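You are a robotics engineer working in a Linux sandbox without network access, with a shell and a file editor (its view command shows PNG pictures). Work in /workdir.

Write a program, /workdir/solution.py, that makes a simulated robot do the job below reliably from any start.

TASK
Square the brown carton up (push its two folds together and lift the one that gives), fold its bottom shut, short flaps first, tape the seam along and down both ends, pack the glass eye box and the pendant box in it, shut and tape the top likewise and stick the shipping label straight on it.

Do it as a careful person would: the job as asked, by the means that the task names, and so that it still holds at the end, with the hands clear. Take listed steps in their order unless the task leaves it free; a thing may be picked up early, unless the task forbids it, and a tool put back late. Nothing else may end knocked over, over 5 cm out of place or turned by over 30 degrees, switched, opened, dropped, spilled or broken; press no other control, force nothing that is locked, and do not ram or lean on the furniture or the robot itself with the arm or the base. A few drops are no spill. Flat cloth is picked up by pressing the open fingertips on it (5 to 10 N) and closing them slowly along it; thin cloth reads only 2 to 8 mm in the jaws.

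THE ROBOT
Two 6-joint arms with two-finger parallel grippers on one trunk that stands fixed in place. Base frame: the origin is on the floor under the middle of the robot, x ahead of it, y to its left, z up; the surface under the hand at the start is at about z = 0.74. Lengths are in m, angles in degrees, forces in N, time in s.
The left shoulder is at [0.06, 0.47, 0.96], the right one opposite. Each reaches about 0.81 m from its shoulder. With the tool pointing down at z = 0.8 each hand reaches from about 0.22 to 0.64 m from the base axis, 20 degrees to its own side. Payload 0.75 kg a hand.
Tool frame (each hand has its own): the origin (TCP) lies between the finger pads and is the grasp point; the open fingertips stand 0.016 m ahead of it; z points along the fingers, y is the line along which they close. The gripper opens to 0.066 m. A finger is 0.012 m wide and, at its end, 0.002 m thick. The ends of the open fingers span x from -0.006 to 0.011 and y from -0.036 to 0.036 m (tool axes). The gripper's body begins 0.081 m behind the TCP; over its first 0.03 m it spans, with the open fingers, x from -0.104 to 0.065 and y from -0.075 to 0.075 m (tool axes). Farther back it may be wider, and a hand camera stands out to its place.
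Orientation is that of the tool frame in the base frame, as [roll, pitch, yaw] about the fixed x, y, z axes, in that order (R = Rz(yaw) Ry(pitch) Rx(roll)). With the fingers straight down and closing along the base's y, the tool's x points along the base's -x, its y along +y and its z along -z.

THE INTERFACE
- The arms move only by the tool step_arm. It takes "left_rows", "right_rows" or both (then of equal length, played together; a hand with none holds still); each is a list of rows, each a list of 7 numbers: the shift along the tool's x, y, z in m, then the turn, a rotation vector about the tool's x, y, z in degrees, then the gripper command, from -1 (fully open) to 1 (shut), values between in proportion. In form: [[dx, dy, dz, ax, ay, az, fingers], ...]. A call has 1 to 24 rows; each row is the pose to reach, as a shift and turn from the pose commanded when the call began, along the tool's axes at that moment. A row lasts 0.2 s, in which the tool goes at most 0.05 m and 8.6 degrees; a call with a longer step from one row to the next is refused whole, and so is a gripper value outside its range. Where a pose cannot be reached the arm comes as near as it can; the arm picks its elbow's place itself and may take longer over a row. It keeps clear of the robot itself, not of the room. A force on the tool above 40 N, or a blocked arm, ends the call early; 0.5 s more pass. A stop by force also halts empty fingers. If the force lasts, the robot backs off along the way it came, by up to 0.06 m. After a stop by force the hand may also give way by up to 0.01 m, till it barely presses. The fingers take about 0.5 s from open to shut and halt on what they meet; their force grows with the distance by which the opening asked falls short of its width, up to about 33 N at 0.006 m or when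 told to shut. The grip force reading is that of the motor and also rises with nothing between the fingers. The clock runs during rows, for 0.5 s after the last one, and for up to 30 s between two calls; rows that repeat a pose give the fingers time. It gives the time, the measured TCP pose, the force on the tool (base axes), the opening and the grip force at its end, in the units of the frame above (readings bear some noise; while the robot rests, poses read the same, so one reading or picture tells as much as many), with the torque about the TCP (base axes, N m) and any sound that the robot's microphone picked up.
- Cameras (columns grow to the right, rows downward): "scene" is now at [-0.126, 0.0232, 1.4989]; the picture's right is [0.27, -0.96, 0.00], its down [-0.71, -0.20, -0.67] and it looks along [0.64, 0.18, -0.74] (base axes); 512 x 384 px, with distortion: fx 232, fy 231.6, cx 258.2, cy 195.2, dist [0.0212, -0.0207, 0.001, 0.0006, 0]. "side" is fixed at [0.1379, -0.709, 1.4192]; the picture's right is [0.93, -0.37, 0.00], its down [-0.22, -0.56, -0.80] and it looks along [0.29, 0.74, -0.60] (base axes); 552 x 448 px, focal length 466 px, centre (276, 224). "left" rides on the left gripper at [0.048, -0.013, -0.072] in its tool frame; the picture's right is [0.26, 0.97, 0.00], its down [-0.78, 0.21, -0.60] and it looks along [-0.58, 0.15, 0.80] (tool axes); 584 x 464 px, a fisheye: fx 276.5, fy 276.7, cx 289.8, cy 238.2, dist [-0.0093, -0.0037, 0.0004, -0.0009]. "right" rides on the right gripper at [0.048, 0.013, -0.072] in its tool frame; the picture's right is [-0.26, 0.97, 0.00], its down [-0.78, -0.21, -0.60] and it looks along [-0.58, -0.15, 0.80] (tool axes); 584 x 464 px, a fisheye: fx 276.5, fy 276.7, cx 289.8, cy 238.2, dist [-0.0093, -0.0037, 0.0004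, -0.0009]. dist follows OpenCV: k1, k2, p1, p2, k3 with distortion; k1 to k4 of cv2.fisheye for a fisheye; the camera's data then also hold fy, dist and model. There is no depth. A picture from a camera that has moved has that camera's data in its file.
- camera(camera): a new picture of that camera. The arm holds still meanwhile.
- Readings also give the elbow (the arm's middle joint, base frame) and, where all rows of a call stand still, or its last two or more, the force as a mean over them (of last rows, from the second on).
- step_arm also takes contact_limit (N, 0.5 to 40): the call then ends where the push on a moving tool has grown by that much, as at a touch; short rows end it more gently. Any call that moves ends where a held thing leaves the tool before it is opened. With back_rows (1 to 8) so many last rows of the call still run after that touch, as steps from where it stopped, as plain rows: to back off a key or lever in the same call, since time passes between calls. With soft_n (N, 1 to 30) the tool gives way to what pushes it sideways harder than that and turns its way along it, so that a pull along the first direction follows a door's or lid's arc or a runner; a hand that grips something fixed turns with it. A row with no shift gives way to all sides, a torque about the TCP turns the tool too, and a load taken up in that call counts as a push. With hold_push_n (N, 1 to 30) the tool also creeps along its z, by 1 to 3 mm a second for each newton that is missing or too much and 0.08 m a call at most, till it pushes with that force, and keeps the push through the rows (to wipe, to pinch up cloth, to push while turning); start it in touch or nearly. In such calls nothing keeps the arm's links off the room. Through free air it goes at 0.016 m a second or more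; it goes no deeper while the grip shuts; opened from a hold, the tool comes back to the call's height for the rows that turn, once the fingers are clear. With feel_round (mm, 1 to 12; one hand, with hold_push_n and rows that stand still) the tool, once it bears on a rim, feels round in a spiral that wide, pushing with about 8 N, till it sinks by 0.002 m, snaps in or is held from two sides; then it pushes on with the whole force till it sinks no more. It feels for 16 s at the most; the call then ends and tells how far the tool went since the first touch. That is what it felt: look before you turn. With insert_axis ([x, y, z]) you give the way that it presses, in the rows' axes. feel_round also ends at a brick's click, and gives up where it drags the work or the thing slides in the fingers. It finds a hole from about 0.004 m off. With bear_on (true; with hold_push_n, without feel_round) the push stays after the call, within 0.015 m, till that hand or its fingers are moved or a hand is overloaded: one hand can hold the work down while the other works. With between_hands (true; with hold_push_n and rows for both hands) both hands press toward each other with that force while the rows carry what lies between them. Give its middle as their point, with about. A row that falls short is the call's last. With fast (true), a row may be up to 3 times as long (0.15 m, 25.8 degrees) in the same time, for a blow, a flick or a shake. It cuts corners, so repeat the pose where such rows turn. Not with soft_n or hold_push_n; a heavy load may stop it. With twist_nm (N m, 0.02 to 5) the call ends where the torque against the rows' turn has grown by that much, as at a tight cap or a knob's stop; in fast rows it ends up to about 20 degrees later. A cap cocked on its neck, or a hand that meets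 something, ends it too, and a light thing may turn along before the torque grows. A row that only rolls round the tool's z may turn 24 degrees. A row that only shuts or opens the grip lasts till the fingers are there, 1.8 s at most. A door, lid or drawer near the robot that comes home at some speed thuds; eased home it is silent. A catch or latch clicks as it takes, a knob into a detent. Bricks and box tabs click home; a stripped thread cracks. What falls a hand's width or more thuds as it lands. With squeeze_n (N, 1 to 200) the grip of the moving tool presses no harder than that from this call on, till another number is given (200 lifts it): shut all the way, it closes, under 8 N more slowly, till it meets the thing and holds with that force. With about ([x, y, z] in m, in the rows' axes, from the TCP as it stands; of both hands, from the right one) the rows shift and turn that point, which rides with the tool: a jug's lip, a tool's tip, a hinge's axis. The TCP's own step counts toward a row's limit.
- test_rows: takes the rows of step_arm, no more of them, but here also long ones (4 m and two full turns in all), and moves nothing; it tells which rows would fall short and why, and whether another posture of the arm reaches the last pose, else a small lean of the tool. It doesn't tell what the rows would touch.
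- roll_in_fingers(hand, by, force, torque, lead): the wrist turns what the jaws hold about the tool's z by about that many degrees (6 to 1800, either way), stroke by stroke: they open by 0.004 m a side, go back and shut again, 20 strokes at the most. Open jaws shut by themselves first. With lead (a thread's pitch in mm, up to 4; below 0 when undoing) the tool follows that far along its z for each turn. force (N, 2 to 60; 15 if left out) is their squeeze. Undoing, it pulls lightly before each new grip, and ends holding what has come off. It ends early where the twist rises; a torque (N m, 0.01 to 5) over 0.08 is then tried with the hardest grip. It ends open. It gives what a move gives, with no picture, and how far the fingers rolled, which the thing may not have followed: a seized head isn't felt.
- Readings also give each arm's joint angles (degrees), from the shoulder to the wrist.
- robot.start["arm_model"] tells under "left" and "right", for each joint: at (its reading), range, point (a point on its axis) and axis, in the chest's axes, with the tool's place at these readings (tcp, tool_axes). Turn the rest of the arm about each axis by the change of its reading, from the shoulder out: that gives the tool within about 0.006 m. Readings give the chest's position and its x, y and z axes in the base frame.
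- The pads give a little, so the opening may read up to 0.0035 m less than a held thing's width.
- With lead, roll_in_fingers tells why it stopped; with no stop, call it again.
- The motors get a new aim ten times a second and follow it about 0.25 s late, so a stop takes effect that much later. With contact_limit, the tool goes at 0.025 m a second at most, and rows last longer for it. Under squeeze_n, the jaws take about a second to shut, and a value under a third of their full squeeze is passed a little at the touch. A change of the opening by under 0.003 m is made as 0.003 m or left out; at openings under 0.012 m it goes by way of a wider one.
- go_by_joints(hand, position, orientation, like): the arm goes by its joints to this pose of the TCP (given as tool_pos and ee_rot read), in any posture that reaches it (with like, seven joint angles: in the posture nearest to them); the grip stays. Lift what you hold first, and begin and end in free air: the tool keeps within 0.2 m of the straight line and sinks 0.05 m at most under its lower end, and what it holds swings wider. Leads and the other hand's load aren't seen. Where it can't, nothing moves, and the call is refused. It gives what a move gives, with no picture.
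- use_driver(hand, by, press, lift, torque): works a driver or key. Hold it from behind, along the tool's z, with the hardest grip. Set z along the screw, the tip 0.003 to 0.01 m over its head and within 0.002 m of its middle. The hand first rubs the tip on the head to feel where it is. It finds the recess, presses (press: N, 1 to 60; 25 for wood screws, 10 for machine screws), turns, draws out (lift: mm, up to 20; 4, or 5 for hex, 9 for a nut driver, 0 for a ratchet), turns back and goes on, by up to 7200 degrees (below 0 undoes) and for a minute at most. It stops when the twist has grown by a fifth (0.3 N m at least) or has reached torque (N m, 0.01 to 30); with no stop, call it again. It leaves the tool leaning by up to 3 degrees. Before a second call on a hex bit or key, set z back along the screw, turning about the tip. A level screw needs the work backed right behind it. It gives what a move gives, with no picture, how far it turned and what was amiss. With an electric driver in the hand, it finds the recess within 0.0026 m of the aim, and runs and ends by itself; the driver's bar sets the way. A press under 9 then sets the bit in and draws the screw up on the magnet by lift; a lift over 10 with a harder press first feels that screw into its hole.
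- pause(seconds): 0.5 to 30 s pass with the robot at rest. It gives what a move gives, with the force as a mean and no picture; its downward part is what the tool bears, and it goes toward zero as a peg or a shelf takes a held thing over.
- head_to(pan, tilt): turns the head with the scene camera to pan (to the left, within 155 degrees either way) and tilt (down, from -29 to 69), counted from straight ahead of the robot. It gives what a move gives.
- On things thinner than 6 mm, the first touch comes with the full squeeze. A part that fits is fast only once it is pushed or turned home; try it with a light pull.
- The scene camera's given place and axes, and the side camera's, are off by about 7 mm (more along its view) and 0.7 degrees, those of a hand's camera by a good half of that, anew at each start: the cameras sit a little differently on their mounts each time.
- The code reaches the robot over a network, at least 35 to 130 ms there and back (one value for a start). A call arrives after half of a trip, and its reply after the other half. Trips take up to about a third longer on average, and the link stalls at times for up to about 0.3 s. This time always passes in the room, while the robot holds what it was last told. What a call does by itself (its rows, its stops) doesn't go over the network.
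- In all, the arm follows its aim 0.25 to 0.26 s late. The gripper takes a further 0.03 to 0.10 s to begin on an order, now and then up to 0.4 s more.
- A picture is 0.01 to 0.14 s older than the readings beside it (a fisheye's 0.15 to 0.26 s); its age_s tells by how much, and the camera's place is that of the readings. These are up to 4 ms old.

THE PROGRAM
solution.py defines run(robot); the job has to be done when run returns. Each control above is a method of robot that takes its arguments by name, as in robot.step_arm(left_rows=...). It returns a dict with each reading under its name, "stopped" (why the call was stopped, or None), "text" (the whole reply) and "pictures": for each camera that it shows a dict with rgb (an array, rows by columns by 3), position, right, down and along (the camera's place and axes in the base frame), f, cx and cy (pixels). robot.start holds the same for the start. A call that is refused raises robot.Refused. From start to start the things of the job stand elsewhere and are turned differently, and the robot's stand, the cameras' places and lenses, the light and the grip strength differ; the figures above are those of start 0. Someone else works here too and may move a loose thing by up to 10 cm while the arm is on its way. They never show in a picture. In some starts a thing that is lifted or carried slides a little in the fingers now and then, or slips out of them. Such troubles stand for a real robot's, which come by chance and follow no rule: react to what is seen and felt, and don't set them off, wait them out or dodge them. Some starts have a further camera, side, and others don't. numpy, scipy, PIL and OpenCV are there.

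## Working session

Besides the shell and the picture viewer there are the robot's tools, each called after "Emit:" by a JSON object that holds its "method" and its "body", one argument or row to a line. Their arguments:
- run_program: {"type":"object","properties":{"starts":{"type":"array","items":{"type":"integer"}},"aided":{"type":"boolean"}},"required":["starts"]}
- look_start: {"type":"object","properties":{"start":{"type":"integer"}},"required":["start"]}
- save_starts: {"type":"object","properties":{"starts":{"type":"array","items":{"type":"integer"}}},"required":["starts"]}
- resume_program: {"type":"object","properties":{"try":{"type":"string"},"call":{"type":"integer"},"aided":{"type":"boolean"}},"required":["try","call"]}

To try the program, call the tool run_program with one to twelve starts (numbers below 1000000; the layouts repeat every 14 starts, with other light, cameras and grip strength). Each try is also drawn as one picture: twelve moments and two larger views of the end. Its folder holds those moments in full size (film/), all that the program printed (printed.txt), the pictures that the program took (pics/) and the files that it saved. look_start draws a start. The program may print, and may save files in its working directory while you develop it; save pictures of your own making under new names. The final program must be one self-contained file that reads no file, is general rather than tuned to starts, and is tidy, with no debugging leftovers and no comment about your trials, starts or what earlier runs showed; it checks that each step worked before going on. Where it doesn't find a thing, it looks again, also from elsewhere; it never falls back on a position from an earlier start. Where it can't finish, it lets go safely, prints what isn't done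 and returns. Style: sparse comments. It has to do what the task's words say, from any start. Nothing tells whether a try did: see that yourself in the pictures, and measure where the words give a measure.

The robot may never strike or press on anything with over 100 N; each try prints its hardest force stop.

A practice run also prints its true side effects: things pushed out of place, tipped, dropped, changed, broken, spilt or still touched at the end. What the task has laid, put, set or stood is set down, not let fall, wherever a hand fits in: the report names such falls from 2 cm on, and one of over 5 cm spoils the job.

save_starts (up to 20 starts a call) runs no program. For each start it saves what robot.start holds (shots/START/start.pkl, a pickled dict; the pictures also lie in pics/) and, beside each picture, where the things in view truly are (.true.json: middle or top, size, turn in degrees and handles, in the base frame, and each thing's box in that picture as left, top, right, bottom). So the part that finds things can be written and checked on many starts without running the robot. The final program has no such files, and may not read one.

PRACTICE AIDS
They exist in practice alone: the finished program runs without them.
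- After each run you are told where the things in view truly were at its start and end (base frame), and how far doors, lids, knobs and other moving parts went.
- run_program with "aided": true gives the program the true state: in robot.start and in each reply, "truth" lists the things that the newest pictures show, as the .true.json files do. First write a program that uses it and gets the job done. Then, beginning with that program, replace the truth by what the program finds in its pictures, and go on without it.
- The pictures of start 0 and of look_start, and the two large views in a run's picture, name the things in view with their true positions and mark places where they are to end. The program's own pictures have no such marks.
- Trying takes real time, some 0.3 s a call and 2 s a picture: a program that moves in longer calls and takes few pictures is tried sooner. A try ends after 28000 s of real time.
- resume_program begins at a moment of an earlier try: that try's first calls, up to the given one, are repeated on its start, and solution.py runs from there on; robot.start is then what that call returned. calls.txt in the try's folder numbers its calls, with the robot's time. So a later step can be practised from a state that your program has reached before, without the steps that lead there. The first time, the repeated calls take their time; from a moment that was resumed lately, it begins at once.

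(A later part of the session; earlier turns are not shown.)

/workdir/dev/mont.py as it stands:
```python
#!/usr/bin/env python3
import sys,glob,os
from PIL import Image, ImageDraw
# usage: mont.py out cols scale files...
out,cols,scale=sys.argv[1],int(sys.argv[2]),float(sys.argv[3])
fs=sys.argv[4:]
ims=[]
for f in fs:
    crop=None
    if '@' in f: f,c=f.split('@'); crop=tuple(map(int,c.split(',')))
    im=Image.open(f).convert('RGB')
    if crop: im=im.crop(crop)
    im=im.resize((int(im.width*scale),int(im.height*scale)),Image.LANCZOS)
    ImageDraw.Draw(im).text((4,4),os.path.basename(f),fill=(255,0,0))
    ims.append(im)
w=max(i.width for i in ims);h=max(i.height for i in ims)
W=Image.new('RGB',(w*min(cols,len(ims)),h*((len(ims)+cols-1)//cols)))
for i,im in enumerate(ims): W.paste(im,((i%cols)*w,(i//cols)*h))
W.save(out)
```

```bash
cd /workdir; cat dev/kin.py dev/geo.py dev/core1.py dev/core2.py
```

```text
import numpy as np, time, pickle, cv2
from scipy.spatial.transform import Rotation as Rot
np.set_printoptions(precision=4,suppress=True,linewidth=160)
X,Y,Z=np.eye(3)
SIDE={'left':1.0,'right':-1.0}
def unit(v):
    v=np.asarray(v,float); return v/np.linalg.norm(v)
def rpy(a): return Rot.from_euler('xyz', a, degrees=True).as_matrix()
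def rot(axis,deg): return Rot.from_rotvec(unit(axis)*deg,degrees=True).as_matrix()
def rv(R): return Rot.from_matrix(R).as_rotvec(degrees=True)
def frame(z, y):
    z=unit(z); y=np.array(y,float); y=unit(y-z*(y@z))
    return np.c_[np.cross(y,z),y,z]
DOWN=frame(-Z,Y)
LIM=np.array([[-175,175],[-104,70],[2,178],[-175,175],[-105,126],[-175,175.]])
def shoulder(h): return np.array([0.06,0.47*SIDE[h],0.96])
def fk(h,q):
    s=-SIDE[h]
    R1=rot(Z,s*q[0]); R2=R1@rot(Y,q[1]); e=shoulder(h)+R2@[0.05955,0,0.3]
    R3=R2@rot(Y,q[2]); w=e+R3@[0,0,0.3]
    R=R3@rot(Z,s*q[3])@rot(Y,q[4])@rot(Z,s*q[5])
    return w+0.1997*R[:,2],R,e,w
def ik(h,p,R,near=None):
    s=-SIDE[h]; w=np.asarray(p)-0.1997*R[:,2]-shoulder(h)
    a=np.hypot(0.05955,0.3); off=np.arctan2(0.05955,0.3); d=np.linalg.norm(w)
    c=(d*d-a*a-0.09)/(2*a*0.3)
    if abs(c)>1: return None
    b=np.arccos(c); r=np.hypot(w[0],w[1])
    q2=np.arctan2(r,w[2])-np.arctan2(0.3*np.sin(b),a+0.3*np.cos(b))-off; q4=b+off
    az=np.arctan2(w[1],w[0])
    M=(rot(Z,np.degrees(az))@rot(Y,np.degrees(q2+q4))).T@R
    t=np.arccos(np.clip(M[2,2],-1,1)); u=np.arctan2(M[1,2],M[0,2]); v=np.arctan2(M[2,1],-M[2,0])
    wrap=lambda x:(x+180)%360-180
    out=[]
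    for f in (0,1):
        q=np.degrees([s*az,q2,q4,s*(u+f*np.pi),t*(1-2*f),s*(v+f*np.pi)]); q[[3,5]]=wrap(q[[3,5]])
        if near is not None: q[[3,5]]=near[[3,5]]+wrap(q[[3,5]]-near[[3,5]])
        out.append(q)
    if near is None: return out[0] if abs(out[0][3])<120 else out[1]
    return min(out,key=lambda q:np.abs(q-near).sum())
def margin(q): return -99 if q is None else min((q-LIM[:,0]).min(),(LIM[:,1]-q).min())
def box_points(lo,hi,gap=0.012):
    axes=[np.linspace(a,b,max(2,int(np.ceil((b-a)/gap))+1)) for a,b in zip(lo,hi)]
    P=np.stack(np.meshgrid(*axes),-1).reshape(-1,3)
    return P[(np.isclose(P,lo)|np.isclose(P,hi)).any(1)]
BODY=np.vstack([box_points(np.array(a)/1000,np.array(b)/1000,0.02) for a,b in [
    ((-28,-75,-94),(25,75,-67)),((-38,-30,-132),(15,30,-94)),((-125,-25,-130),(-60,25,-85)),((40,-28,-88),(65,28,-66)),((-22,-22,-200),(22,22,-132))]])
def finger_points(width):
    P=[]
    for t in np.linspace(0,1,6):
        for x in np.linspace(-3.5-23.5*t,8.5+21.5*t,3):
            for y in (0,2+25*t): P+=[(x,s*(width*500+y),16-61*t) for s in (-1,1)]
    return np.array(P)/1000
def hand_points(p,R,width): return p+np.vstack([BODY,finger_points(width)])@R.T
def box_distance(P,centre,R,size):
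    d=np.abs((P-centre)@R)-np.array(size)/2
    return np.linalg.norm(np.maximum(d,0),axis=-1)+np.minimum(d.max(-1),0)
LOG=open('log.txt','w')
def log(*a): print(*a,file=LOG,flush=True)
class Bot:
    def __init__(s, robot, cal, state=None):
        s.r=robot; s.o=robot.start; s.cal=cal; s.calls=0; s.T={}
        s.raw={h:(np.array(s.o[h+'_tool_pos']),rpy(s.o[h+'_ee_rot'])) for h in SIDE}
        s.p={h:s.pos(h) for h in SIDE}; s.R={h:s.ori(h) for h in SIDE}
        s.g={h:-1 for h in SIDE}; s.fr={h:np.zeros(6) for h in SIDE}
        if state: s.raw,s.p,s.R,s.g,s.calls,s.T,s.fr=pickle.load(open(state,'rb'))
        s.upd(s.o)
    def upd(s,o):
        for t in o.get('truth',[]): s.T[t['name']]=t
    def save(s,name):
        pickle.dump((s.raw,s.p,s.R,s.g,s.calls,s.T,s.fr),open(name+'.pkl','wb')); log('SAVED',name,'call',s.calls)
    def err(s,h,q):
        c=s.cal[h]; p0,R0,_,_=fk(h,q); p1,R1,_,_=fk(h,q+c[:6]); return p1-p0+c[12:]/1000,R1@R0.T
    def pos(s,h): return np.array(s.o[h+'_tool_pos'])+s.err(h,s.q(h))[0]
    def ori(s,h): return s.err(h,s.q(h))[1]@rpy(s.o[h+'_ee_rot'])
    def F(s,h): return np.array(s.o[h+'_ft_force'])
    def q(s,h): return np.delete(s.o[h+'_joint angles'],2)
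    def play(s,paths,**kw):
        n=max(len(v) for v in paths.values())
        paths={h:list(v)+[v[-1]]*(n-len(v)) for h,v in paths.items()}
        raw={}
        for h,v in paths.items():
            c=s.cal[h]; raw[h]=[]; fr=s.fr[h]
            q=ik(h,s.p[h]-c[12:]/1000,s.R[h],s.q(h)+c[:6])
            if q is None: q=s.q(h)+c[:6]
            for p,R,g in v:
                q2=ik(h,p-c[12:]/1000,R,q)
                if q2 is None or margin(q2-c[:6])<0: raise RuntimeError(f'limit {h} {p} {q2}')
                fr=np.clip(fr+(q2-q)/0.15,-1,1); q=q2
                _,_,e,w=fk(h,q); tau=(7.9*np.hypot(*(e-shoulder(h))[:2])*1.17+11*np.hypot(*(w-shoulder(h))[:2]))
                ff=fr*[0.08,0.075*tau,0.35,0.1,0.15,0.15]-[0,SAG[h]*tau,0,0,0,0]
                raw[h].append((*fk(h,q-c[:6]+ff)[:2],g,fr))
        for i in range(0,n,24):
            rows={h+'_rows':[[*(s.raw[h][1].T@(p-s.raw[h][0])),*rv(s.raw[h][1].T@R),g] for p,R,g,_ in v[i:i+24]] for h,v in raw.items()}
            before={h:s.pos(h) for h in SIDE}; s.o=o=s.r.step_arm(**rows,**kw); s.calls+=1; s.upd(o); why=o['stopped']
            for h,v in paths.items():
                old=s.raw[h]; s.p[h],s.R[h],s.g[h]=v[i:i+24][-1]; s.raw[h]=raw[h][i:i+24][-1][:2]; s.fr[h]=raw[h][i:i+24][-1][3]
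                if why or (np.linalg.norm(s.p[h]-s.pos(h))>0.08):
                    s.p[h],s.R[h]=s.pos(h),s.ori(h); s.raw[h]=m=(np.array(o[h+'_tool_pos']),rpy(o[h+'_ee_rot'])); s.fr[h]=np.zeros(6)
                    if why and "row's line" in why:
                        k=i+int(why.split('row ')[1].split()[0].strip(':,'))-1
                        a=raw[h][k-1] if k>i else old; z=raw[h][k]; d=z[0]-a[0]
                        t=(m[0]-a[0])@d/(d@d+1e-12); s.raw[h]=(a[0]+t*d,z[1]); s.R[h]=v[k][1]; s.fr[h]=z[3]
            extra=[l for l in o['text'].split('\n') if l.split(':')[0].split('_')[0] not in('left','right','clock','chest position','chest axes','head pan, tilt') and 'joints allow' not in l and 'stops so far' not in l]
            extra=[l.replace("the force on the tool changed by as much as was asked; the commanded pose now lies on the row's line, as far along as the tool got",'TOUCH') for l in extra]
            extra=[l[:60] for l in extra]
            for h in SIDE:
              if h in paths or np.linalg.norm(s.pos(h)-before[h])>0.003: log(s.calls,f"{o['clock']:.0f}",h[0] if h in paths else '('+h[0],s.p[h].round(3),'e',((s.pos(h)-s.p[h])*1000).round().astype(int),rv(s.ori(h)@s.R[h].T).round().astype(int),'F',s.F(h).round().astype(int),'w',round(o[h+'_width']*1000,1),*extra)
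            if why: return why
    def line(s,h,p,R,g,n):
        p0,R0=s.p[h],s.R[h]; w=rv(R@R0.T)
        return [(p0+(p-p0)*i/n,Rot.from_rotvec(w*i/n,degrees=True).as_matrix()@R0,g) for i in range(1,n+1)]
    def go(s,step=0.032,turn=6,hold=0,kw={},**t):
        T={};n=1
        for h,a in t.items():
            a=tuple(a)+(None,)*(3-len(a))
            p=s.p[h] if a[0] is None else np.array(a[0],float); R=s.R[h] if a[1] is None else a[1]; g=s.g[h] if a[2] is None else a[2]
            T[h]=(p,R,g); n=max(n,int(np.ceil(max(np.linalg.norm(p-s.p[h])/step,np.linalg.norm(rv(R@s.R[h].T))/turn))))
        return s.play({h:s.line(h,*T[h],n)+[T[h]]*hold for h in T},**kw)
    def move(s,h,p=None,R=None,g=None,step=0.032,turn=6,hold=0,**kw):
        return s.go(step,turn,hold,kw,**{h:(p,R,g)})
    def by(s,h,d,**kw): return s.move(h,s.p[h]+d,**kw)
    def reach(s,h,p,R=None,g=None,tol=0.002,**kw):
        p=np.array(p,float); s.move(h,p,R,g,**kw)
        for _ in range(4):
            e=p-s.pos(h)
            if np.linalg.norm(e)<tol: break
            s.by(h,e*0.8)
    def look(s,*cs):
        for c in cs:
            o=s.r.camera(camera=c); s.calls+=1; s.upd(o)
        return o['pictures'][c]
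    def pause(s,t):
        s.o=s.r.pause(seconds=t); s.calls+=1; s.upd(s.o)
    def show(s,tag='',*names):
        T=s.T; c=T.get('brown carton')
        short=lambda n:''.join(w[0] if w!='back' else 'k' for w in n.split()[2:4])
        log('TRUTH',s.calls,tag,c and (c['centre'],c['yaw'],c['tilt']),' '.join(f"{short(n)}={T[n]['now']:.0f}" for n in sorted(T,key=lambda n:n.split()[3:4]) if 'now' in T[n]))
        for n in names: log('   ',T.get(n))
SAG={'left':0.11,'right':0.03}
CAL=pickle.load(open('/workdir/dev/cal.pkl','rb'))
def tool(az,tilt,roll=0): return rot(Z,az)@rot(Y,-tilt)@DOWN@rot(Z,roll)
def calpic(b,h,c):
    dp,dR=b.err(h,b.q(h)); p=np.array(b.o[h+'_tool_pos']); R=rpy(b.o[h+'_ee_rot']); m=b.cal[h]
    c=dict(c); Q=dR@R@Rot.from_rotvec(m[6:9],degrees=True).as_matrix()@R.T
    c['position']=p+dp+dR@(c['position']-p+R@m[9:12]/1000)
    for k in('right','down','along'): c[k]=Q@c[k]
    return c
def camto(h,cam,target,up):
    z=unit(np.array(target)-cam); A=frame(z,-np.array(up,float))
    s=SIDE[h]; M=np.array([[0.26*s,0.97,0],[-0.78,0.21*s,-0.6],[-0.58,0.15*s,0.8]]).T
    u,_,v=np.linalg.svd(M); R=A@(u@v).T
    return cam-R@[0.048,-0.013*s,-0.072],R
def tip(p,R): return np.array(p,float)-R@[0.0025,0,0.016]
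def tipof(b,h): return b.pos(h)+b.ori(h)@[0.0025,0,0.016]
def aim(h,target,R,d):
    s=SIDE[h]; return np.array(target)-d*(R@unit([-0.58,0.15*s,0.8]))-R@[0.048,-0.013*s,-0.072]
ROLLER=np.array([0.1425,-0.0515,0.002])
def gunR(az,beta): return rot(Z,az)@rot(Y,beta)@rot(X,90)
def truegun(b,guess):
    t=b.T['red tape gun']; c=np.array(t['centre']); h=np.array(t['handles'][0])
    from scipy.optimize import least_squares
    def f(w):
        R=Rot.from_rotvec(w).as_matrix()@guess
        return [*(R@[-0.094,-0.0165,0]+c-h)*1000,*(R[:2,0]@[-np.sin(np.radians(t['yaw'])),np.cos(np.radians(t['yaw']))]*100,),np.degrees(np.arccos(R[2,2]))-t['tilt'],*w*3]
    return c,Rot.from_rotvec(least_squares(f,np.zeros(3)).x).as_matrix()@guess
def inhand(b,guess):
    c,R=truegun(b,b.ori('right')@guess); b.G=(b.ori('right').T@(c+R@ROLLER-b.pos('right')),b.ori('right').T@R); log('inhand',b.G[0],rv(DOWN@b.G[1]))
def byroller(b,p,az,beta):
    R=gunR(az,beta)@b.G[1].T; return np.array(p)-R@b.G[0],R,1
def roller(b): return b.pos('right')+b.ori('right')@b.G[0]
def rollpath(b,pts,step=0.01,turn=3):
    out=[]
    for a,c in zip(pts,pts[1:]):
        n=int(max(np.linalg.norm(np.subtract(c[0],a[0]))/step,abs(c[1]-a[1])/turn,abs(c[2]-a[2])/turn))+1
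        out+=[byroller(b,*[np.array(u)+(np.array(v)-np.array(u))*i/n for u,v in zip(a,c)]) for i in range(1,n+1)]
    return out
def jgo(b,hold=0,**t):
    Q={};n=1
    for h,(p,R,g) in t.items():
        c=b.cal[h]; off=c[12:]/1000; q0=ik(h,b.p[h]-off,b.R[h],b.q(h)+c[:6]); q=ik(h,np.array(p)-off,R)
        if q is None: raise RuntimeError(f'unreachable {h} {p}')
        f=q*[1,1,1,1,-1,1]; f[[3,5]]=(f[[3,5]]+360)%360-180
        q=q if q[4]>0 else f; Q[h]=(q0,q,g,off)
        S=[fk(h,q0+(q-q0)*u)[:2] for u in np.linspace(0,1,11)]
        n=max(n,int(np.abs(q-q0).max()/9)+1,*[int(10*max(np.linalg.norm(a[0]-c[0])/0.035,np.linalg.norm(rv(a[1].T@c[1]))/6.5))+1 for a,c in zip(S,S[1:])])
    return b.play({h:[(fk(h,q0+(q-q0)*u)[0]+off,fk(h,q0+(q-q0)*u)[1],g) for u in [*np.arange(1,n+1)/n,*[1]*hold]] for h,(q0,q,g,off) in Q.items()})
def cframe(b):
    T=b.T; L=np.array(T['brown carton left wall']['centre']); Rr=np.array(T['brown carton right wall']['centre'])
    u=Rr-L; az=np.degrees(np.arctan2(u[1],u[0])); c=(L+Rr)/2; c[2]+=0.043
    return c,az,rot(Z,az)
HU,HV,FL=0.1068,0.0938,0.094
# flap name -> (inward direction in carton frame, half distance, hinge drop, half width)
FLAP={'L':(X,HU,-0.004,0.090),'R':(-X,HU,-0.004,0.090),'F':(Y,HV,0,0.105),'K':(-Y,HV,0,0.105)}
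def flapframe(c,az,n,th):
    d,half,drop,w=FLAP[n]; Q=rot(Z,az); a=np.cross(Z,d); B=rot(a,th)
    return c+Q@(-d*half+Z*drop), Q@B@Z, Q@B@d, Q@a   # hinge mid, along flap, inner normal, hinge axis
def panels(c,az,ang):
    out={}
    for n,th in ang.items():
        o,e,nn,a=flapframe(c,az,n,th); out[n]=(o+e*FL/2,np.c_[e,nn,a],(FL,0.0035,2*FLAP[n][3]))
        o,e,nn,a=flapframe(c,az,n,0); out[n+'w']=(o-e*0.09,np.c_[e,nn,a],(0.18,0.0035,2*FLAP[n][3]))
    return out
def ikp(h,p,R):
    q=ik(h,p,R)
    if q is None: return None
    f=q*[1,1,1,1,-1,1]; f[[3,5]]=(f[[3,5]]+360)%360-180
    return q if q[4]>0 else f
def qual(h,p,R):
    q=ikp(h,p,R)
    if q is None: return -99
    return min(margin(q),q[4]-10,q[2]-25)
def clear(p,R,w,pan,skip=()):
    P=hand_points(p,R,w); return min((box_distance(P,*v).min(),k) for k,v in pan.items() if k not in skip)
def pinch(c,az,n,th,s,lam,flip,r=0.078):
    o,e,nn,a=flapframe(c,az,n,th); v=rot(Z,az)@(Y if n in 'LR' else X)
    z=-e*np.cos(np.radians(lam))+v*np.sin(np.radians(lam)); y=np.cross(v,e)*flip
    return o+e*r+v*s,frame(z,y)

def angles(b):
    g=lambda n,w: b.T['brown carton %s %s flap'%(n,w)]['now']
    w='bottom' if b.T['brown carton front bottom flap']['centre'][2]>b.T['brown carton front top flap']['centre'][2] else 'top'
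    return dict(L=g('left',w),R=g('right',w),F=g('front',w),K=g('back',w))
def check(b,c,az,ang,tag=''):
    pan=panels(c,az,ang); out=[]
    for h in SIDE:
        P=hand_points(b.p[h],b.R[h],0.033*(1-b.g[h]))
        out+=[f'{h[0]}-{k}:{d*1000:.0f}' for k,v in pan.items() if (d:=box_distance(P,*v).min())<0.008]
    log('CHECK',tag,*out)
def press(c,az,n,th,r,s,R,g=1,off=0.003):
    o,e,nn,a=flapframe(c,az,n,th); side=rot(Z,az)@(Y if n in 'LR' else X)
    return tip(o+e*r+side*s-nn*off,R),R,g
def see(b,tag,cam='scene'):
    b.look(cam); b.show(tag); c,az,Q=cframe(b)
    if type(b.r).__name__=='Fake' and hasattr(b,'want'): c,az=b.want; Q=rot(Z,az)
    log('   ',c,round(az)); return c,az,Q
def path(b,h,P,**kw):
    b.move(h,*P[0]); return b.play({h:P[1:]},**kw)
def fresh(robot,cal,calls,g,state=None):
    b=Bot(robot,cal,state); b.calls=calls
    for h,v in g.items():
        b.g[h]=v; b.raw[h]=(np.array(b.o[h+'_tool_pos']),rpy(b.o[h+'_ee_rot'])); b.p[h],b.R[h]=b.pos(h),b.ori(h)
    return b
def gunpose(b,Gi):
    if type(b.r).__name__=='Fake': return
    c,R=truegun(b,b.ori('right')@Gi); p,H=b.pos('right'),b.ori('right')
    log('   TCP in gun',(R.T@(p-c)*1000).round(),'tool z in gun',(R.T@H[:,2]).round(2),'y',(R.T@H[:,1]).round(2),'gun x',R[:,0].round(2),'z',R[:,2].round(2),'w',b.o['right_width'],b.o['right_gripper_force'])
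def heard(b): return [l for l in b.o['text'].split('\n') if l.startswith('heard')]
```

```bash
cd /workdir; cat dev/e26.py; cat dev/mk.sh dev/lg.sh dev/last.sh
```

```text
def run(robot):
    b=Bot(robot,CAL[1],'/workdir/runs/046_start1/cut.pkl'); c,az,Q=cframe(b)
    Gi=tool(0,38).T; b.G=(np.array([-0.1613,-0.0381,0.1233]),Gi); r=0.011
    P=lambda u,z:c+Q@[u,-0.009,z]
    def st(tag):
        cc,_,QQ=see(b,tag); log('   roller',(QQ.T@(roller(b)-cc)*1000).round()); gunpose(b,Gi)
        if b.o['right_width']<0.01: raise RuntimeError('lost')
    def roll(*pts,step=0.005):
        b.move('right',*byroller(b,P(*pts[0][:2]),az,pts[0][2]),step=0.01); b.play({'right':rollpath(b,[(P(u,z),az,be) for u,z,be in pts],step)})
    R=Q@tool(0,62); b.move('left',tip(c+Q@[-HU-0.05,0,0.0],R),R); b.reach('left',tip(c+Q@[-HU-0.004,0,-0.035],R),R,step=0.01)
    be=88; b.move('right',*byroller(b,P(HU+0.05,0.03),az,be)); b.move('right',*byroller(b,P(HU+0.025,-0.06),az,be)); st('near')
    for d in np.arange(0.01,0.075,0.008):
        U=HU+r-d; b.move('right',*byroller(b,P(U,-0.06),az,be),step=0.005)
        if heard(b): break
    st('press'); log('d',d)
    U=HU+r-0.022
    roll((U,-0.06,be),(U,0.008,be)); st('up')
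    roll((U,0.008,be),(U-0.01,-0.004,be),(0.03,-0.004,be)); st('top')
    for be in (104,110,116,122):
        b.move('right',*byroller(b,P(0.03,-0.002),az,be))
        if heard(b) and 'snap' in heard(b)[0]: break
    b.by('right',[0,0,0.06]); st('away')
    R=tool(-1,26); p=np.array([0.52,-0.397,0.766])
    jgo(b,right=([0.47,-0.40,1.05],R,1)); b.move('right',p+[0,0,0.07]); b.move('right',p,step=0.01); b.move('right',g=-0.6,hold=2); b.by('right',[0,0,0.12]); see(b,'back'); b.show('gun','red tape gun')
    R=tool(80,35); jgo(b,right=(aim('right',P(HU,-0.02),R,0.2),R,-1)); b.look('right')
#!/bin/bash
# mk.sh X.py START [state.pkl]
cd /workdir/dev; cat kin.py geo.py core1.py core2.py $1 > ../solution.py
cat >> ../solution.py <<'F'
_run=run
def run(robot):
    if type(robot).__name__=='Fake': return _run(robot)
    try: _run(robot)
    except Exception as e:
        import traceback; log('ERROR',repr(e),[f.lineno for f in traceback.extract_tb(e.__traceback__)])
F
rm -f ../tmp/m.png; shift; [ -n "$1" ] && python3 dry.py $@
#!/bin/bash
d=$(/workdir/dev/last.sh); echo $d; cut -c1-${1:-170} $d/log.txt
#!/bin/bash
ls -dt /workdir/runs/*/ | head -1
```

Emit:
{"method": "resume_program", "body": {
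  "try": "046_start1",
  "call": 193,
  "aided": true
}}

```text
start 1: the program ran to its end; ended at 397 s after 37 calls; force stops 0; side effects: none; picture: runs/047_start1/film.png
truly, at the start (base frame, m): brown carton middle [0.39, -0.009, 0.742], turned -88.0 degrees; glass eye box middle [0.313, 0.257, 0.765], turned 107.0 degrees; brown carton inside top [0.352, -0.01, 0.836], turned -88.0 degrees; pendant box middle [0.423, 0.271, 0.76], turned -88.0 degrees; shipping label middle [0.579, 0.175, 0.815], turned -74.0 degrees; brown carton left bottom flap middle [0.303, 0.001, 0.749], turned to 0.0 degrees (shut 90.0, open 0.0); brown carton front bottom flap middle [0.299, -0.012, 0.742], turned to 0.0 degrees (shut 90.0, open 0.0); brown carton left wall middle [0.389, 0.004, 0.749], turned to 2.0 degrees (shut 90.0, open 0.0); brown carton back bottom flap middle [0.306, -0.197, 0.752], turned to 0.0 degrees (shut 90.0, open 0.0); brown carton back wall middle [0.396, -0.193, 0.752], turned to 178.0 degrees (shut 90.0, open 0.0); brown carton left top flap middle [0.475, 0.007, 0.749], turned to 0.0 degrees (shut 90.0, open 0.0); brown carton front top flap middle [0.48, -0.005, 0.742], turned to 0.0 degrees (shut 90.0, open 0.0); brown carton back top flap middle [0.486, -0.19, 0.752], turned to 0.0 degrees (shut 90.0, open 0.0); label feeder middle [0.604, 0.182, 0.777], turned -74.0 degrees
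truly, at the end (base frame, m): brown carton middle [0.429, -0.108, 0.876], turned -80.0 degrees; glass eye box middle [0.313, 0.257, 0.765], turned 107.0 degrees; brown carton inside top [0.521, -0.091, 0.914], turned -80.0 degrees; pendant box middle [0.423, 0.271, 0.76], turned -88.0 degrees; shipping label middle [0.579, 0.175, 0.815], turned -74.0 degrees; brown carton left wall middle [0.501, 0.017, 0.876], turned to 91.9 degrees (shut 90.0, open 0.0); brown carton left bottom flap middle [0.511, -0.029, 0.916], turned to 89.9 degrees (shut 90.0, open 0.0); brown carton left top flap middle [0.502, 0.017, 0.79], turned to 0.6 degrees (shut 90.0, open 0.0); brown carton front bottom flap middle [0.475, -0.1, 0.92], turned to 90.1 degrees (shut 90.0, open 0.0); brown carton front top flap middle [0.429, -0.108, 0.786], turned to 0.8 degrees (shut 90.0, open 0.0); brown carton right wall middle [0.54, -0.193, 0.876], turned to 91.9 degrees (shut 90.0, open 0.0); brown carton back bottom flap middle [0.567, -0.076, 0.92], turned to 90.1 degrees (shut 90.0, open 0.0); brown carton right top flap middle [0.54, -0.193, 0.79], turned to 0.0 degrees (shut 90.0, open 0.0); brown carton back wall middle [0.613, -0.068, 0.876], turned to 88.1 degrees (shut 90.0, open 0.0); label feeder middle [0.604, 0.182, 0.777], turned -74.0 degrees; brown carton back top flap middle [0.612, -0.068, 0.786], turned to 1.1 degrees (shut 90.0, open 0.0)
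truly, parts that move: brown carton left bottom flap turns from 90 (shut) to 0 (open) degrees: 0 at the start, 0 to 90 on the way, 89.9 at the end; brown carton front bottom flap turns from 90 (shut) to 0 (open) degrees: 0 at the start, 0 to 90.3 on the way, 90.1 at the end; brown carton left wall turns from 90 (shut) to 0 (open) degrees: 2 at the start, 2 to 92 on the way, 91.9 at the end; brown carton back bottom flap turns from 90 (shut) to 0 (open) degrees: 0 at the start, 0 to 90.2 on the way, 90.1 at the end; brown carton back wall turns from 90 (shut) to 0 (open) degrees: 178 at the start, 88 to 178 on the way, 88.1 at the end; brown carton left top flap turns from 90 (shut) to 0 (open) degrees: 0 at the start, 0 to 0.6 on the way, 0.6 at the end; brown carton front top flap turns from 90 (shut) to 0 (open) degrees: 0 at the start, -2.5 to 0.8 on the way, 0.8 at the end; brown carton back top flap turns from 90 (shut) to 0 (open) degrees: 0 at the start, 0 to 1.2 on the way, 1.1 at the end
```

```bash
cd /workdir; dev/lg.sh 150 | grep -vE "^[0-9]+ [0-9]+ \(|^    \[" | sed 's/lb=.*fb/fb/;s/rb=.*//'; ls runs/047_start1/pics | tail -5
```

```text
/workdir/runs/047_start1/
194 348 l [0.4   0.104 0.929] e [ 2  7 -1] [0 1 1] F [-3  1  1] w 66.1
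195 350 l [0.401 0.058 0.894] e [ 2  7 -1] [0 1 1] F [-2  3  2] w 66.1
196 351 l [0.399 0.053 0.895] e [ 2  7 -1] [0 1 0] F [-3  3  2] w 66.1
197 353 r [ 0.398 -0.253  1.153] e [-5  2  9] [ 1 -2  0] F [-2 -3 -6] w 21.7
198 354 r [ 0.398 -0.228  1.063] e [-1  1 11] [ 0 -2 -1] F [ 0  0 -2] w 21.7
TRUTH 199 near ([0.307, -0.067, 0.876], -90.0, 90) fb=90 kb=90 
   roller [129.  -2. -48.]
   TCP in gun [-61. -16.  -2.] tool z in gun [ 0.62 -0.02 -0.79] y [-0.    1.   -0.03] gun x [ 0.04 -0.02 -1.  ] z [-1.    0.03 -0.04] w 0.0217 28.4
200 356 r [ 0.398 -0.204  1.063] e [ 2 -4  9] [-1 -2  0] F [-1 -4 -4] w 21.7
201 357 r [ 0.397 -0.196  1.063] e [ 4 -7  9] [-2 -2 -1] F [ 0 -6 -6] w 21.7
202 358 r [ 0.397 -0.188  1.063] e [ 5 -9  9] [-3 -2  0] F [-2 -7 -5] w 21.7
203 359 r [ 0.397 -0.18   1.063] e [ 6 -9  9] [-3 -2  0] F [-2 -8 -5] w 22.0
204 360 r [ 0.397 -0.172  1.063] e [  7 -10   9] [-3 -2  0] F [-1 -8 -5] w 22.4
205 361 r [ 0.397 -0.164  1.063] e [  7 -11   8] [-4 -2  0] F [-2 -8 -6] w 22.8
206 362 r [ 0.397 -0.156  1.063] e [  9 -12   8] [-4 -2  0] F [-2 -9 -6] w 23.6
207 363 r [ 0.397 -0.148  1.063] e [ 10 -14   8] [-4 -2  0] F [ -2 -10  -4] w 23.9
208 364 r [ 0.397 -0.14   1.063] e [ 13 -18   8] [-4 -2 -1] F [ -2 -11  -4] w 23.9
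TRUTH 209 press ([0.31, -0.061, 0.876], -89.0, 90) fb=90 kb=90 
   roller [ 79.  11. -54.]
   TCP in gun [-63. -15.  -3.] tool z in gun [ 0.6  -0.07 -0.8 ] y [0.16 0.99 0.04] gun x [ 0.03 -0.27 -0.96] z [-1.   -0.04 -0.02] w 0.0239 27.9
d 0.07400000000000001
210 366 r [ 0.397 -0.192  1.063] e [2 0 5] [-2 -2  0] F [ 3  4 -3] w 22.4
211 369 r [ 0.397 -0.192  1.131] e [ 0 -1  4] [-1 -2  0] F [ 2  0 -6] w 22.0
TRUTH 212 up ([0.31, -0.064, 0.876], -90.0, 90) fb=90 kb=90 
   roller [103.  -3.  12.]
   TCP in gun [-65. -14.  -3.] tool z in gun [ 0.64 -0.01 -0.77] y [0.04 1.   0.03] gun x [ 0.06 -0.1  -0.99] z [-1.   -0.04 -0.06] w 0.022 27.4
213 370 r [ 0.397 -0.192  1.131] e [ 0 -1  5] [-1 -2  0] F [ 1  0 -6] w 22.0
214 374 r [ 0.396 -0.127  1.119] e [ 10 -14  16] [-4 -3  0] F [ 0 -9  1] w 25.5 heard: rip, rip
TRUTH 215 top ([0.31, -0.063, 0.876], -90.0, 90) fb=90 kb=90 
   roller [62. 12. 10.]
   TCP in gun [-66. -14.  -3.] tool z in gun [ 0.6  -0.05 -0.8 ] y [0.22 0.97 0.1 ] gun x [ 0.05 -0.33 -0.94] z [-0.99 -0.12 -0.02] w 0.0255 27.9
216 376 r [ 0.397 -0.182  1.105] e [  7 -10   3] [-6 -3  1] F [ 4 -2 -2] w 25.8 heard: rip
217 376 r [ 0.397 -0.201  1.095] e [  7 -11   4] [-7 -3  1] F [ 4 -2 -2] w 25.8
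218 377 r [ 0.398 -0.219  1.083] e [  8 -13   3] [-7 -3  1] F [ 3 -3 -3] w 25.8
219 378 r [ 0.398 -0.235  1.069] e [  8 -13   3] [-7 -4  1] F [ 4 -4 -3] w 26.2 heard: rip
220 379 r [ 0.398 -0.235  1.129] e [  7 -14   2] [-6 -3  0] F [ 2 -6 -6] w 26.2 heard: rip
TRUTH 221 away ([0.305, -0.062, 0.891], -89.0, 90) fb=90 kb=90 
   roller [62.  8. 48.]
   TCP in gun [-67. -16.  -3.] tool z in gun [ 0.57 -0.01 -0.82] y [0.25 0.95 0.16] gun x [ 0.02  0.2  -0.98] z [-0.98 -0.19 -0.06] w 0.0262 27.8
222 385 r [ 0.468 -0.388  1.055] e [-2  0 12] [ 0 -1  0] F [-4  0 -6] w 22.4 heard: rip, snap
223 386 r [ 0.47 -0.4   1.05] e [-2  1 12] [ 0 -2  0] F [-5 -1 -6] w 22.4
224 388 r [ 0.52  -0.397  0.836] e [ 8  1 19] [ 0 -2  0] F [-3  0 -2] w 22.4
225 390 r [ 0.52  -0.397  0.766] e [12  3 20] [ 0 -2  1] F [0 0 0] w 22.0
226 392 r [ 0.52  -0.397  0.766] e [13  2 20] [ 0 -2  0] F [0 0 1] w 52.8
227 393 r [ 0.52  -0.397  0.886] e [ 7  0 16] [ 0 -2  0] F [ 0 -1 -3] w 52.8
TRUTH 228 back ([0.429, -0.108, 0.876], -80.0, 90) fb=90 kb=90 
TRUTH 228 gun ([0.429, -0.108, 0.876], -80.0, 90) fb=90 kb=90 
    {'name': 'red tape gun', 'centre': [0.595, -0.381, 0.769], 'size': [0.307, 0.125, 0.058], 'yaw': -2.0, 'tilt': 0, 'foot_top_z': [0.74, 0.798], 'ha
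229 396 r [ 0.36  -0.274  0.932] e [ 7  1 11] [ 0 -2  0] F [ 3  1 -1] w 65.7
261_scene.png
268_scene.json
268_scene.png
270_right.json
270_right.png
```

```bash
cd /workdir; ls runs/047_start1/pics | tail -14; python3 dev/mont.py tmp/m.png 2 1 runs/047_start1/pics/270_right.png runs/047_start1/pics/268_scene.png
```

```text
239_scene.json
239_scene.png
249_scene.json
249_scene.png
252_scene.json
252_scene.png
255_scene.json
255_scene.png
261_scene.json
261_scene.png
268_scene.json
268_scene.png
270_right.json
270_right.png
```

View /workdir/tmp/m.png

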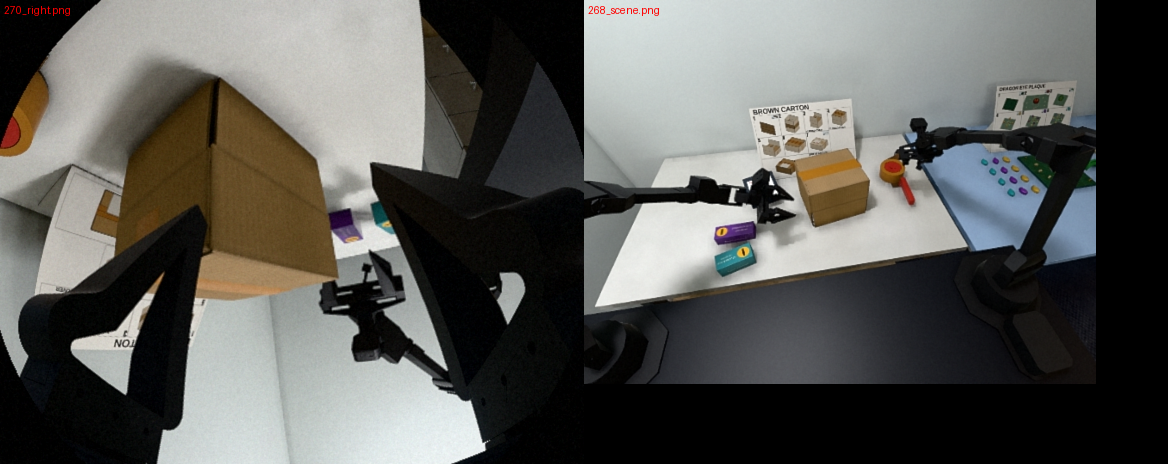

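```bash
cd /workdir; python3 dev/mont.py tmp/m.png 2 2.5 runs/047_start1/pics/270_right.png@100,100,340,320 runs/047_start1/pics/268_scene.png@190,120,350,240
```

```text
(no output)
```

View /workdir/tmp/m.png

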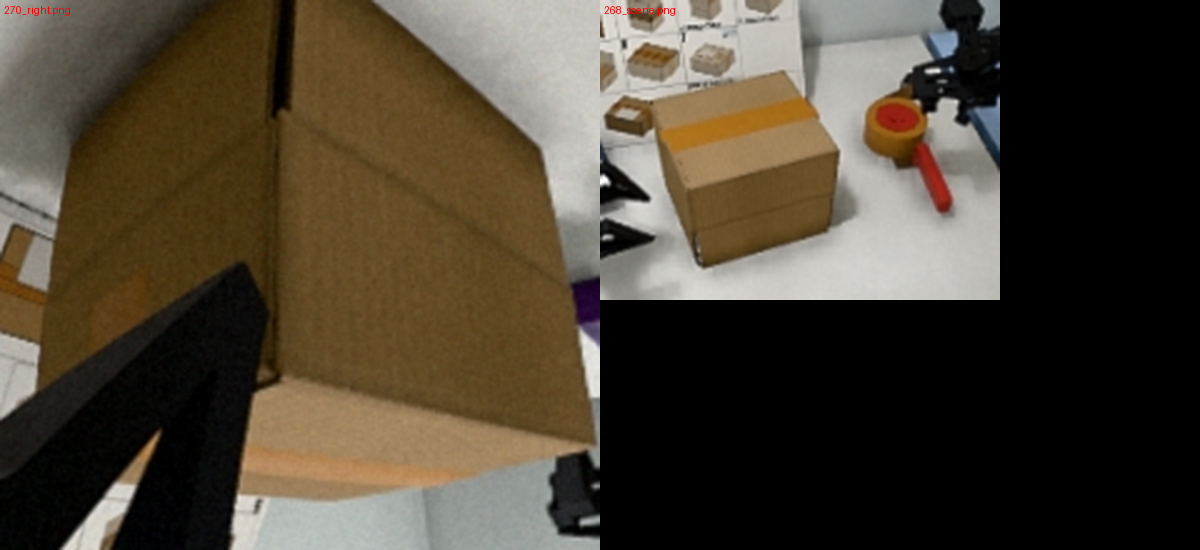

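```bash
cd /workdir; ls runs/047_start1/ runs/047_start1/film runs/046_start1/film; ls runs/046_start1/pics | tail; ls shots/1 shots/1/pics; cat dev/e25.py; cut -c1-150 runs/046_start1/log.txt | grep -vE "^[0-9]+ [0-9]+ \(|^    \[" | sed 's/lb=.*fb/fb/;s/rb=.*//'
```

```text
runs/046_start1/film:
00_308s.png
01_319s.png
02_319s.png
03_322s.png
04_322s.png
05_328s.png
06_328s.png
07_333s.png
08_333s.png
09_345s.png
10_345s.png
11_346s.png

runs/047_start1/:
calls.txt
film
film.png
log.txt
pics
printed.txt
solution.py

runs/047_start1/film:
00_308s.png
01_325s.png
02_342s.png
03_342s.png
04_354s.png
05_364s.png
06_369s.png
07_374s.png
08_379s.png
09_379s.png
10_393s.png
11_397s.png
215_left.json
215_left.png
225_left.json
225_left.png
228_scene.json
228_scene.png
229_left.json
229_left.png
230_side.json
230_side.png
shots/1:
pics
start.pkl

shots/1/pics:
000_left.json
000_left.png
000_left.true.json
000_right.json
000_right.png
000_right.true.json
000_scene.json
000_scene.png
000_scene.true.json
000_side.json
000_side.png
000_side.true.json
def run(robot):
    b=Bot(robot,CAL[1],'/workdir/runs/037_start1/mid.pkl'); c,az,Q=cframe(b)
    Gi=tool(0,38).T; b.G=(np.array([-0.1613,-0.0381,0.1233]),Gi); r=0.011
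    P=lambda u,z:c+Q@[u,-0.009,z]
    def st(tag):
        cc,_,QQ=see(b,tag); log('   roller',(QQ.T@(roller(b)-cc)*1000).round())
        if b.o['right_width']<0.01: raise RuntimeError('lost')
    def roll(*pts,step=0.005):
        b.move('right',*byroller(b,P(*pts[0][:2]),az,pts[0][2]),step=0.01); b.play({'right':rollpath(b,[(P(u,z),az,be) for u,z,be in pts],step)})
    b.by('right',[0,0,0.015])
    for z in (0.001,-0.001,-0.003,-0.005,-0.008):
        roll((0.104,0.02,85),(0.104,z,85)); roll((0.104,z,85),(0.04,z,85),step=0.008); h=heard(b); log('z',z,h)
        if h: break
        b.by('right',[0,0,0.02])
    roll((0.04,z,85),(0.02,-0.007,85)); st('third')
    b.by('left',[0,0.03,0.03]); b.by('left',[0,0.12,0.02]); st('free')
    R=tool(-50,30); b.move('left',aim('left',P(-HU-0.02,0),R,0.27),R)
    roll((0.02,-0.007,85),(-0.095,-0.005,95),step=0.008); st('end')
    roll((-0.095,-0.005,95),(-0.112,0.005,100),(-0.18,0.004,105)); st('out'); b.look('left')
    for be in (110,115,120,125):
        if heard(b) and 'snap' in heard(b)[0]: break
        roll((-0.18,0.004,be-5),(-0.18,0.004,be))
    b.by('right',[0,0,0.04]); b.look('left'); b.by('right',[0,-0.05,0.02]); b.by('right',[0,-0.25,0.0]); st('away'); b.look('left','side'); b.save('cut')
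160 309 r [ 0.406 -0.073  1.143] e [-3  4  7] [ 0 -2  0] F [-2 -6 -7] w 21.7
161 312 r [ 0.397 -0.193  1.145] e [-2  4  5] [ 0 -2  0] F [ 3  5 -2] w 21.7
162 314 r [ 0.397 -0.193  1.126] e [-2  2 13] [ 0 -3  0] F [2 4 3] w 21.7 heard: rip
163 314 r [ 0.397 -0.193  1.126] e [-2  2 13] [ 0 -3  0] F [2 3 3] w 21.7
164 317 r [ 0.398 -0.129  1.126] e [-1  1 13] [ 0 -3 -1] F [-1 -4 -3] w 21.7 heard: rip
z 0.001 ['heard: rip']
165 318 r [ 0.398 -0.129  1.126] e [-1  1 13] [ 0 -3 -1] F [-1 -4 -3] w 21.7
166 319 r [ 0.398 -0.109  1.118] e [ 1 -1 22] [ 1 -4  0] F [-1 -4  3] w 21.7 heard: rip
TRUTH 167 third ([0.31, -0.071, 0.876], -91.0, 90) fb=90 kb=90 
   roller [19.  5. 15.]
168 320 l [0.396 0.044 0.955] e [ 6  6 -6] [0 1 0] F [ 4 -4 -1] w 66.1 heard: rip
169 322 l [0.396 0.164 0.975] e [ 4  6 -4] [0 1 1] F [ 4 -3  0] w 66.1
TRUTH 170 free ([0.309, -0.066, 0.876], -90.0, 90) fb=90 kb=90 
   roller [18.  5. 15.]
171 324 l [0.269 0.168 0.989] e [ 4  4 -2] [0 1 1] F [ 2 -3 -1] w 66.1
172 325 r [ 0.398 -0.109  1.118] e [ 0  1 21] [ 1 -4 -1] F [ 0 -3  3] w 21.7
173 328 r [ 0.399 -0.029  1.113] e [ 2  0 19] [ 1 -3 -1] F [-2 -6  2] w 21.7 heard: rip, rip, rip
TRUTH 174 end ([0.307, -0.066, 0.876], -90.0, 90) fb=90 kb=90 
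   roller [-97.   9.  16.]
175 329 r [ 0.399 -0.029  1.113] e [ 2  0 19] [ 1 -3 -1] F [-2 -5  2] w 21.7
176 333 r [0.399 0.022 1.109] e [-2  2  4] [-1 -2 -1] F [-2 -7 -6] w 21.7
TRUTH 177 out ([0.307, -0.066, 0.876], -90.0, 90) fb=90 kb=90 
   roller [-175.    3.    6.]
179 334 r [0.399 0.022 1.109] e [-2  2  4] [-1 -2 -1] F [-3 -6 -6] w 21.7
180 335 r [0.399 0.006 1.101] e [ 1  4 -4] [-2 -2  0] F [ 4  8 -2] w 21.7
181 336 r [0.399 0.006 1.101] e [ 0  4 -5] [-2 -2  0] F [ 4  8 -4] w 21.7
182 337 r [ 0.399 -0.009  1.091] e [ 1  4 -3] [-2 -2  0] F [ 4  7 -4] w 21.7
183 338 r [ 0.399 -0.009  1.091] e [ 1  4 -4] [-2 -2  0] F [ 3  6 -3] w 21.7
184 339 r [ 0.399 -0.023  1.08 ] e [1 3 2] [-2 -2  0] F [ 3  6 -2] w 21.7
185 340 r [ 0.399 -0.023  1.08 ] e [0 3 1] [-1 -2  0] F [ 2  6 -2] w 21.7
186 341 r [ 0.398 -0.036  1.067] e [ 1  3 10] [ 0 -2  0] F [2 4 1] w 21.7
187 342 r [ 0.398 -0.036  1.107] e [ 2  2 -3] [-2 -2  0] F [ 1  1 -6] w 21.7
189 343 r [ 0.398 -0.086  1.127] e [1 3 1] [-2 -2  0] F [ 3  5 -3] w 21.7
190 345 r [ 0.398 -0.336  1.127] e [-1  0  7] [-1 -2  0] F [ 3  2 -2] w 21.7 heard: snap
TRUTH 191 away ([0.307, -0.066, 0.876], -90.0, 90) fb=90 kb=90 
   roller [126.  -4.  68.]
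SAVED cut call 193
```

```bash
cd /workdir; python3 dev/mont.py tmp/m.png 3 1.6 runs/046_start1/pics/230_side.png@150,100,400,350 runs/047_start1/film/04_354s.png runs/047_start1/film/06_369s.png; python3 -c "
from PIL import Image
print(Image.open('runs/047_start1/film/04_354s.png').size)"
```

```text
(640, 400)
```

View /workdir/tmp/m.png

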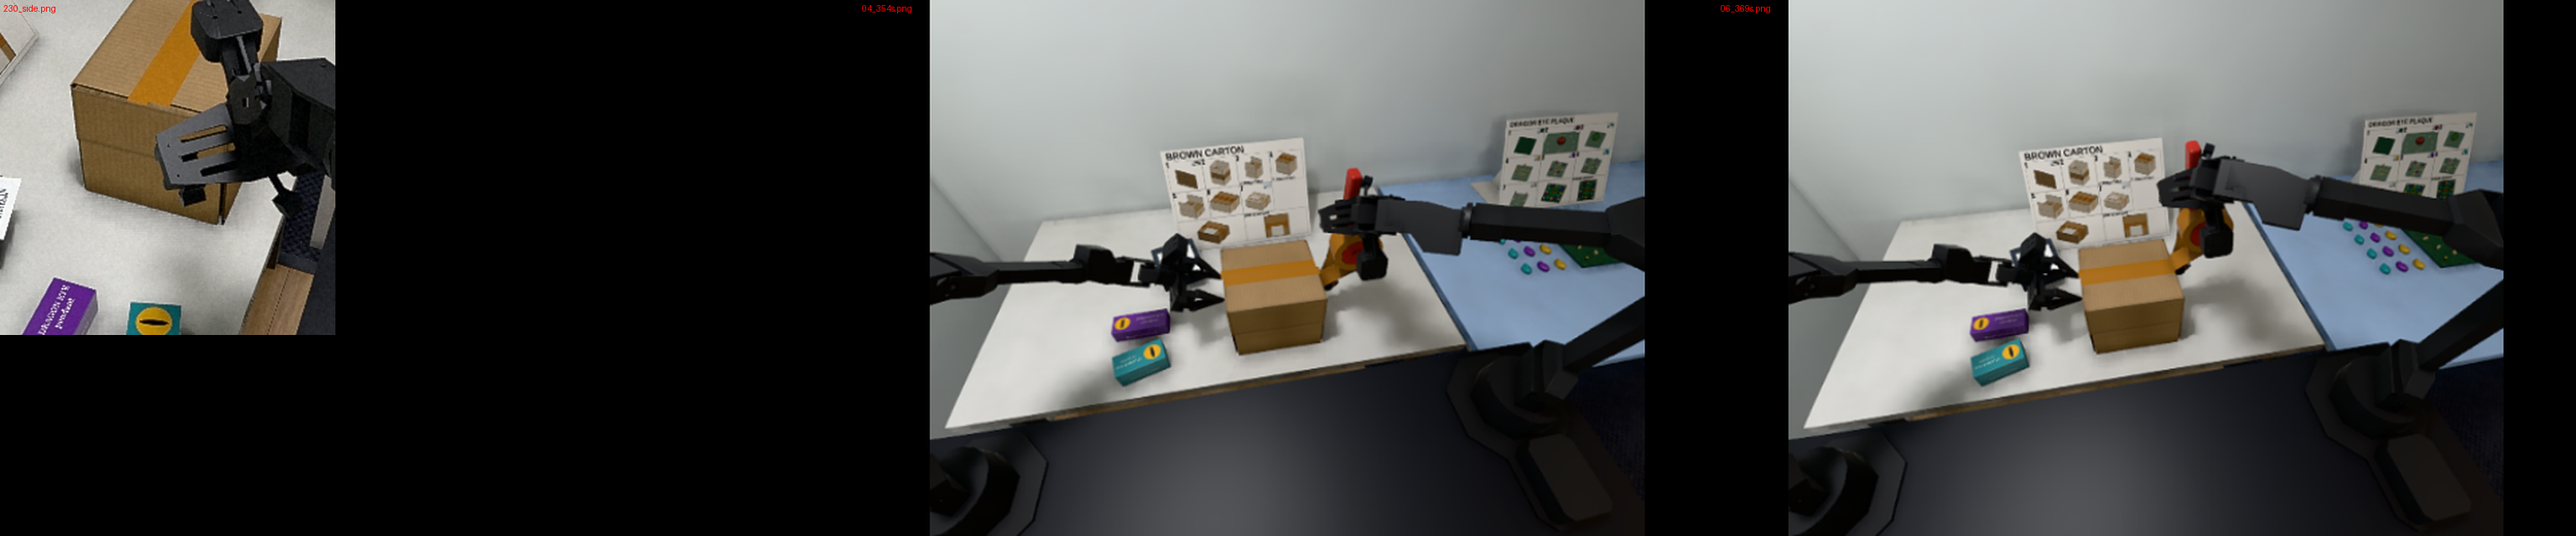

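```bash
cd /workdir
ls pics | head; ls tmp/*.png | head -30; grep -il leaflet dev/e*.py; ls runs | head -60 | tr '\n' ' '
```

```text
tmp/all_a.png
tmp/all_b.png
tmp/m.png
tmp/m2.png
tmp/s0_left.png
tmp/s0_right.png
tmp/s0_scene.png
tmp/s0_side.png
002_start0 003_start0 003_start1 003_start3 004_start0 005_start0 006_start1 007_start1 008_start1 009_start1 010_start1 011_start1 012_start1 013_start1 014_start1 015_start1 016_start1 017_start1 018_start1 019_start1 020_start1 021_start1 022_start1 023_start1 024_start1 025_start1 026_start1 027_start1 028_start1 029_start1 030_start1 031_start1 032_start1 033_start1 034_start1 035_start1 036_start1 037_start1 038_start1 039_start1 040_start1 041_start1 042_start1 043_start1 044_start1 045_start1 046_start1 047_start1 
```

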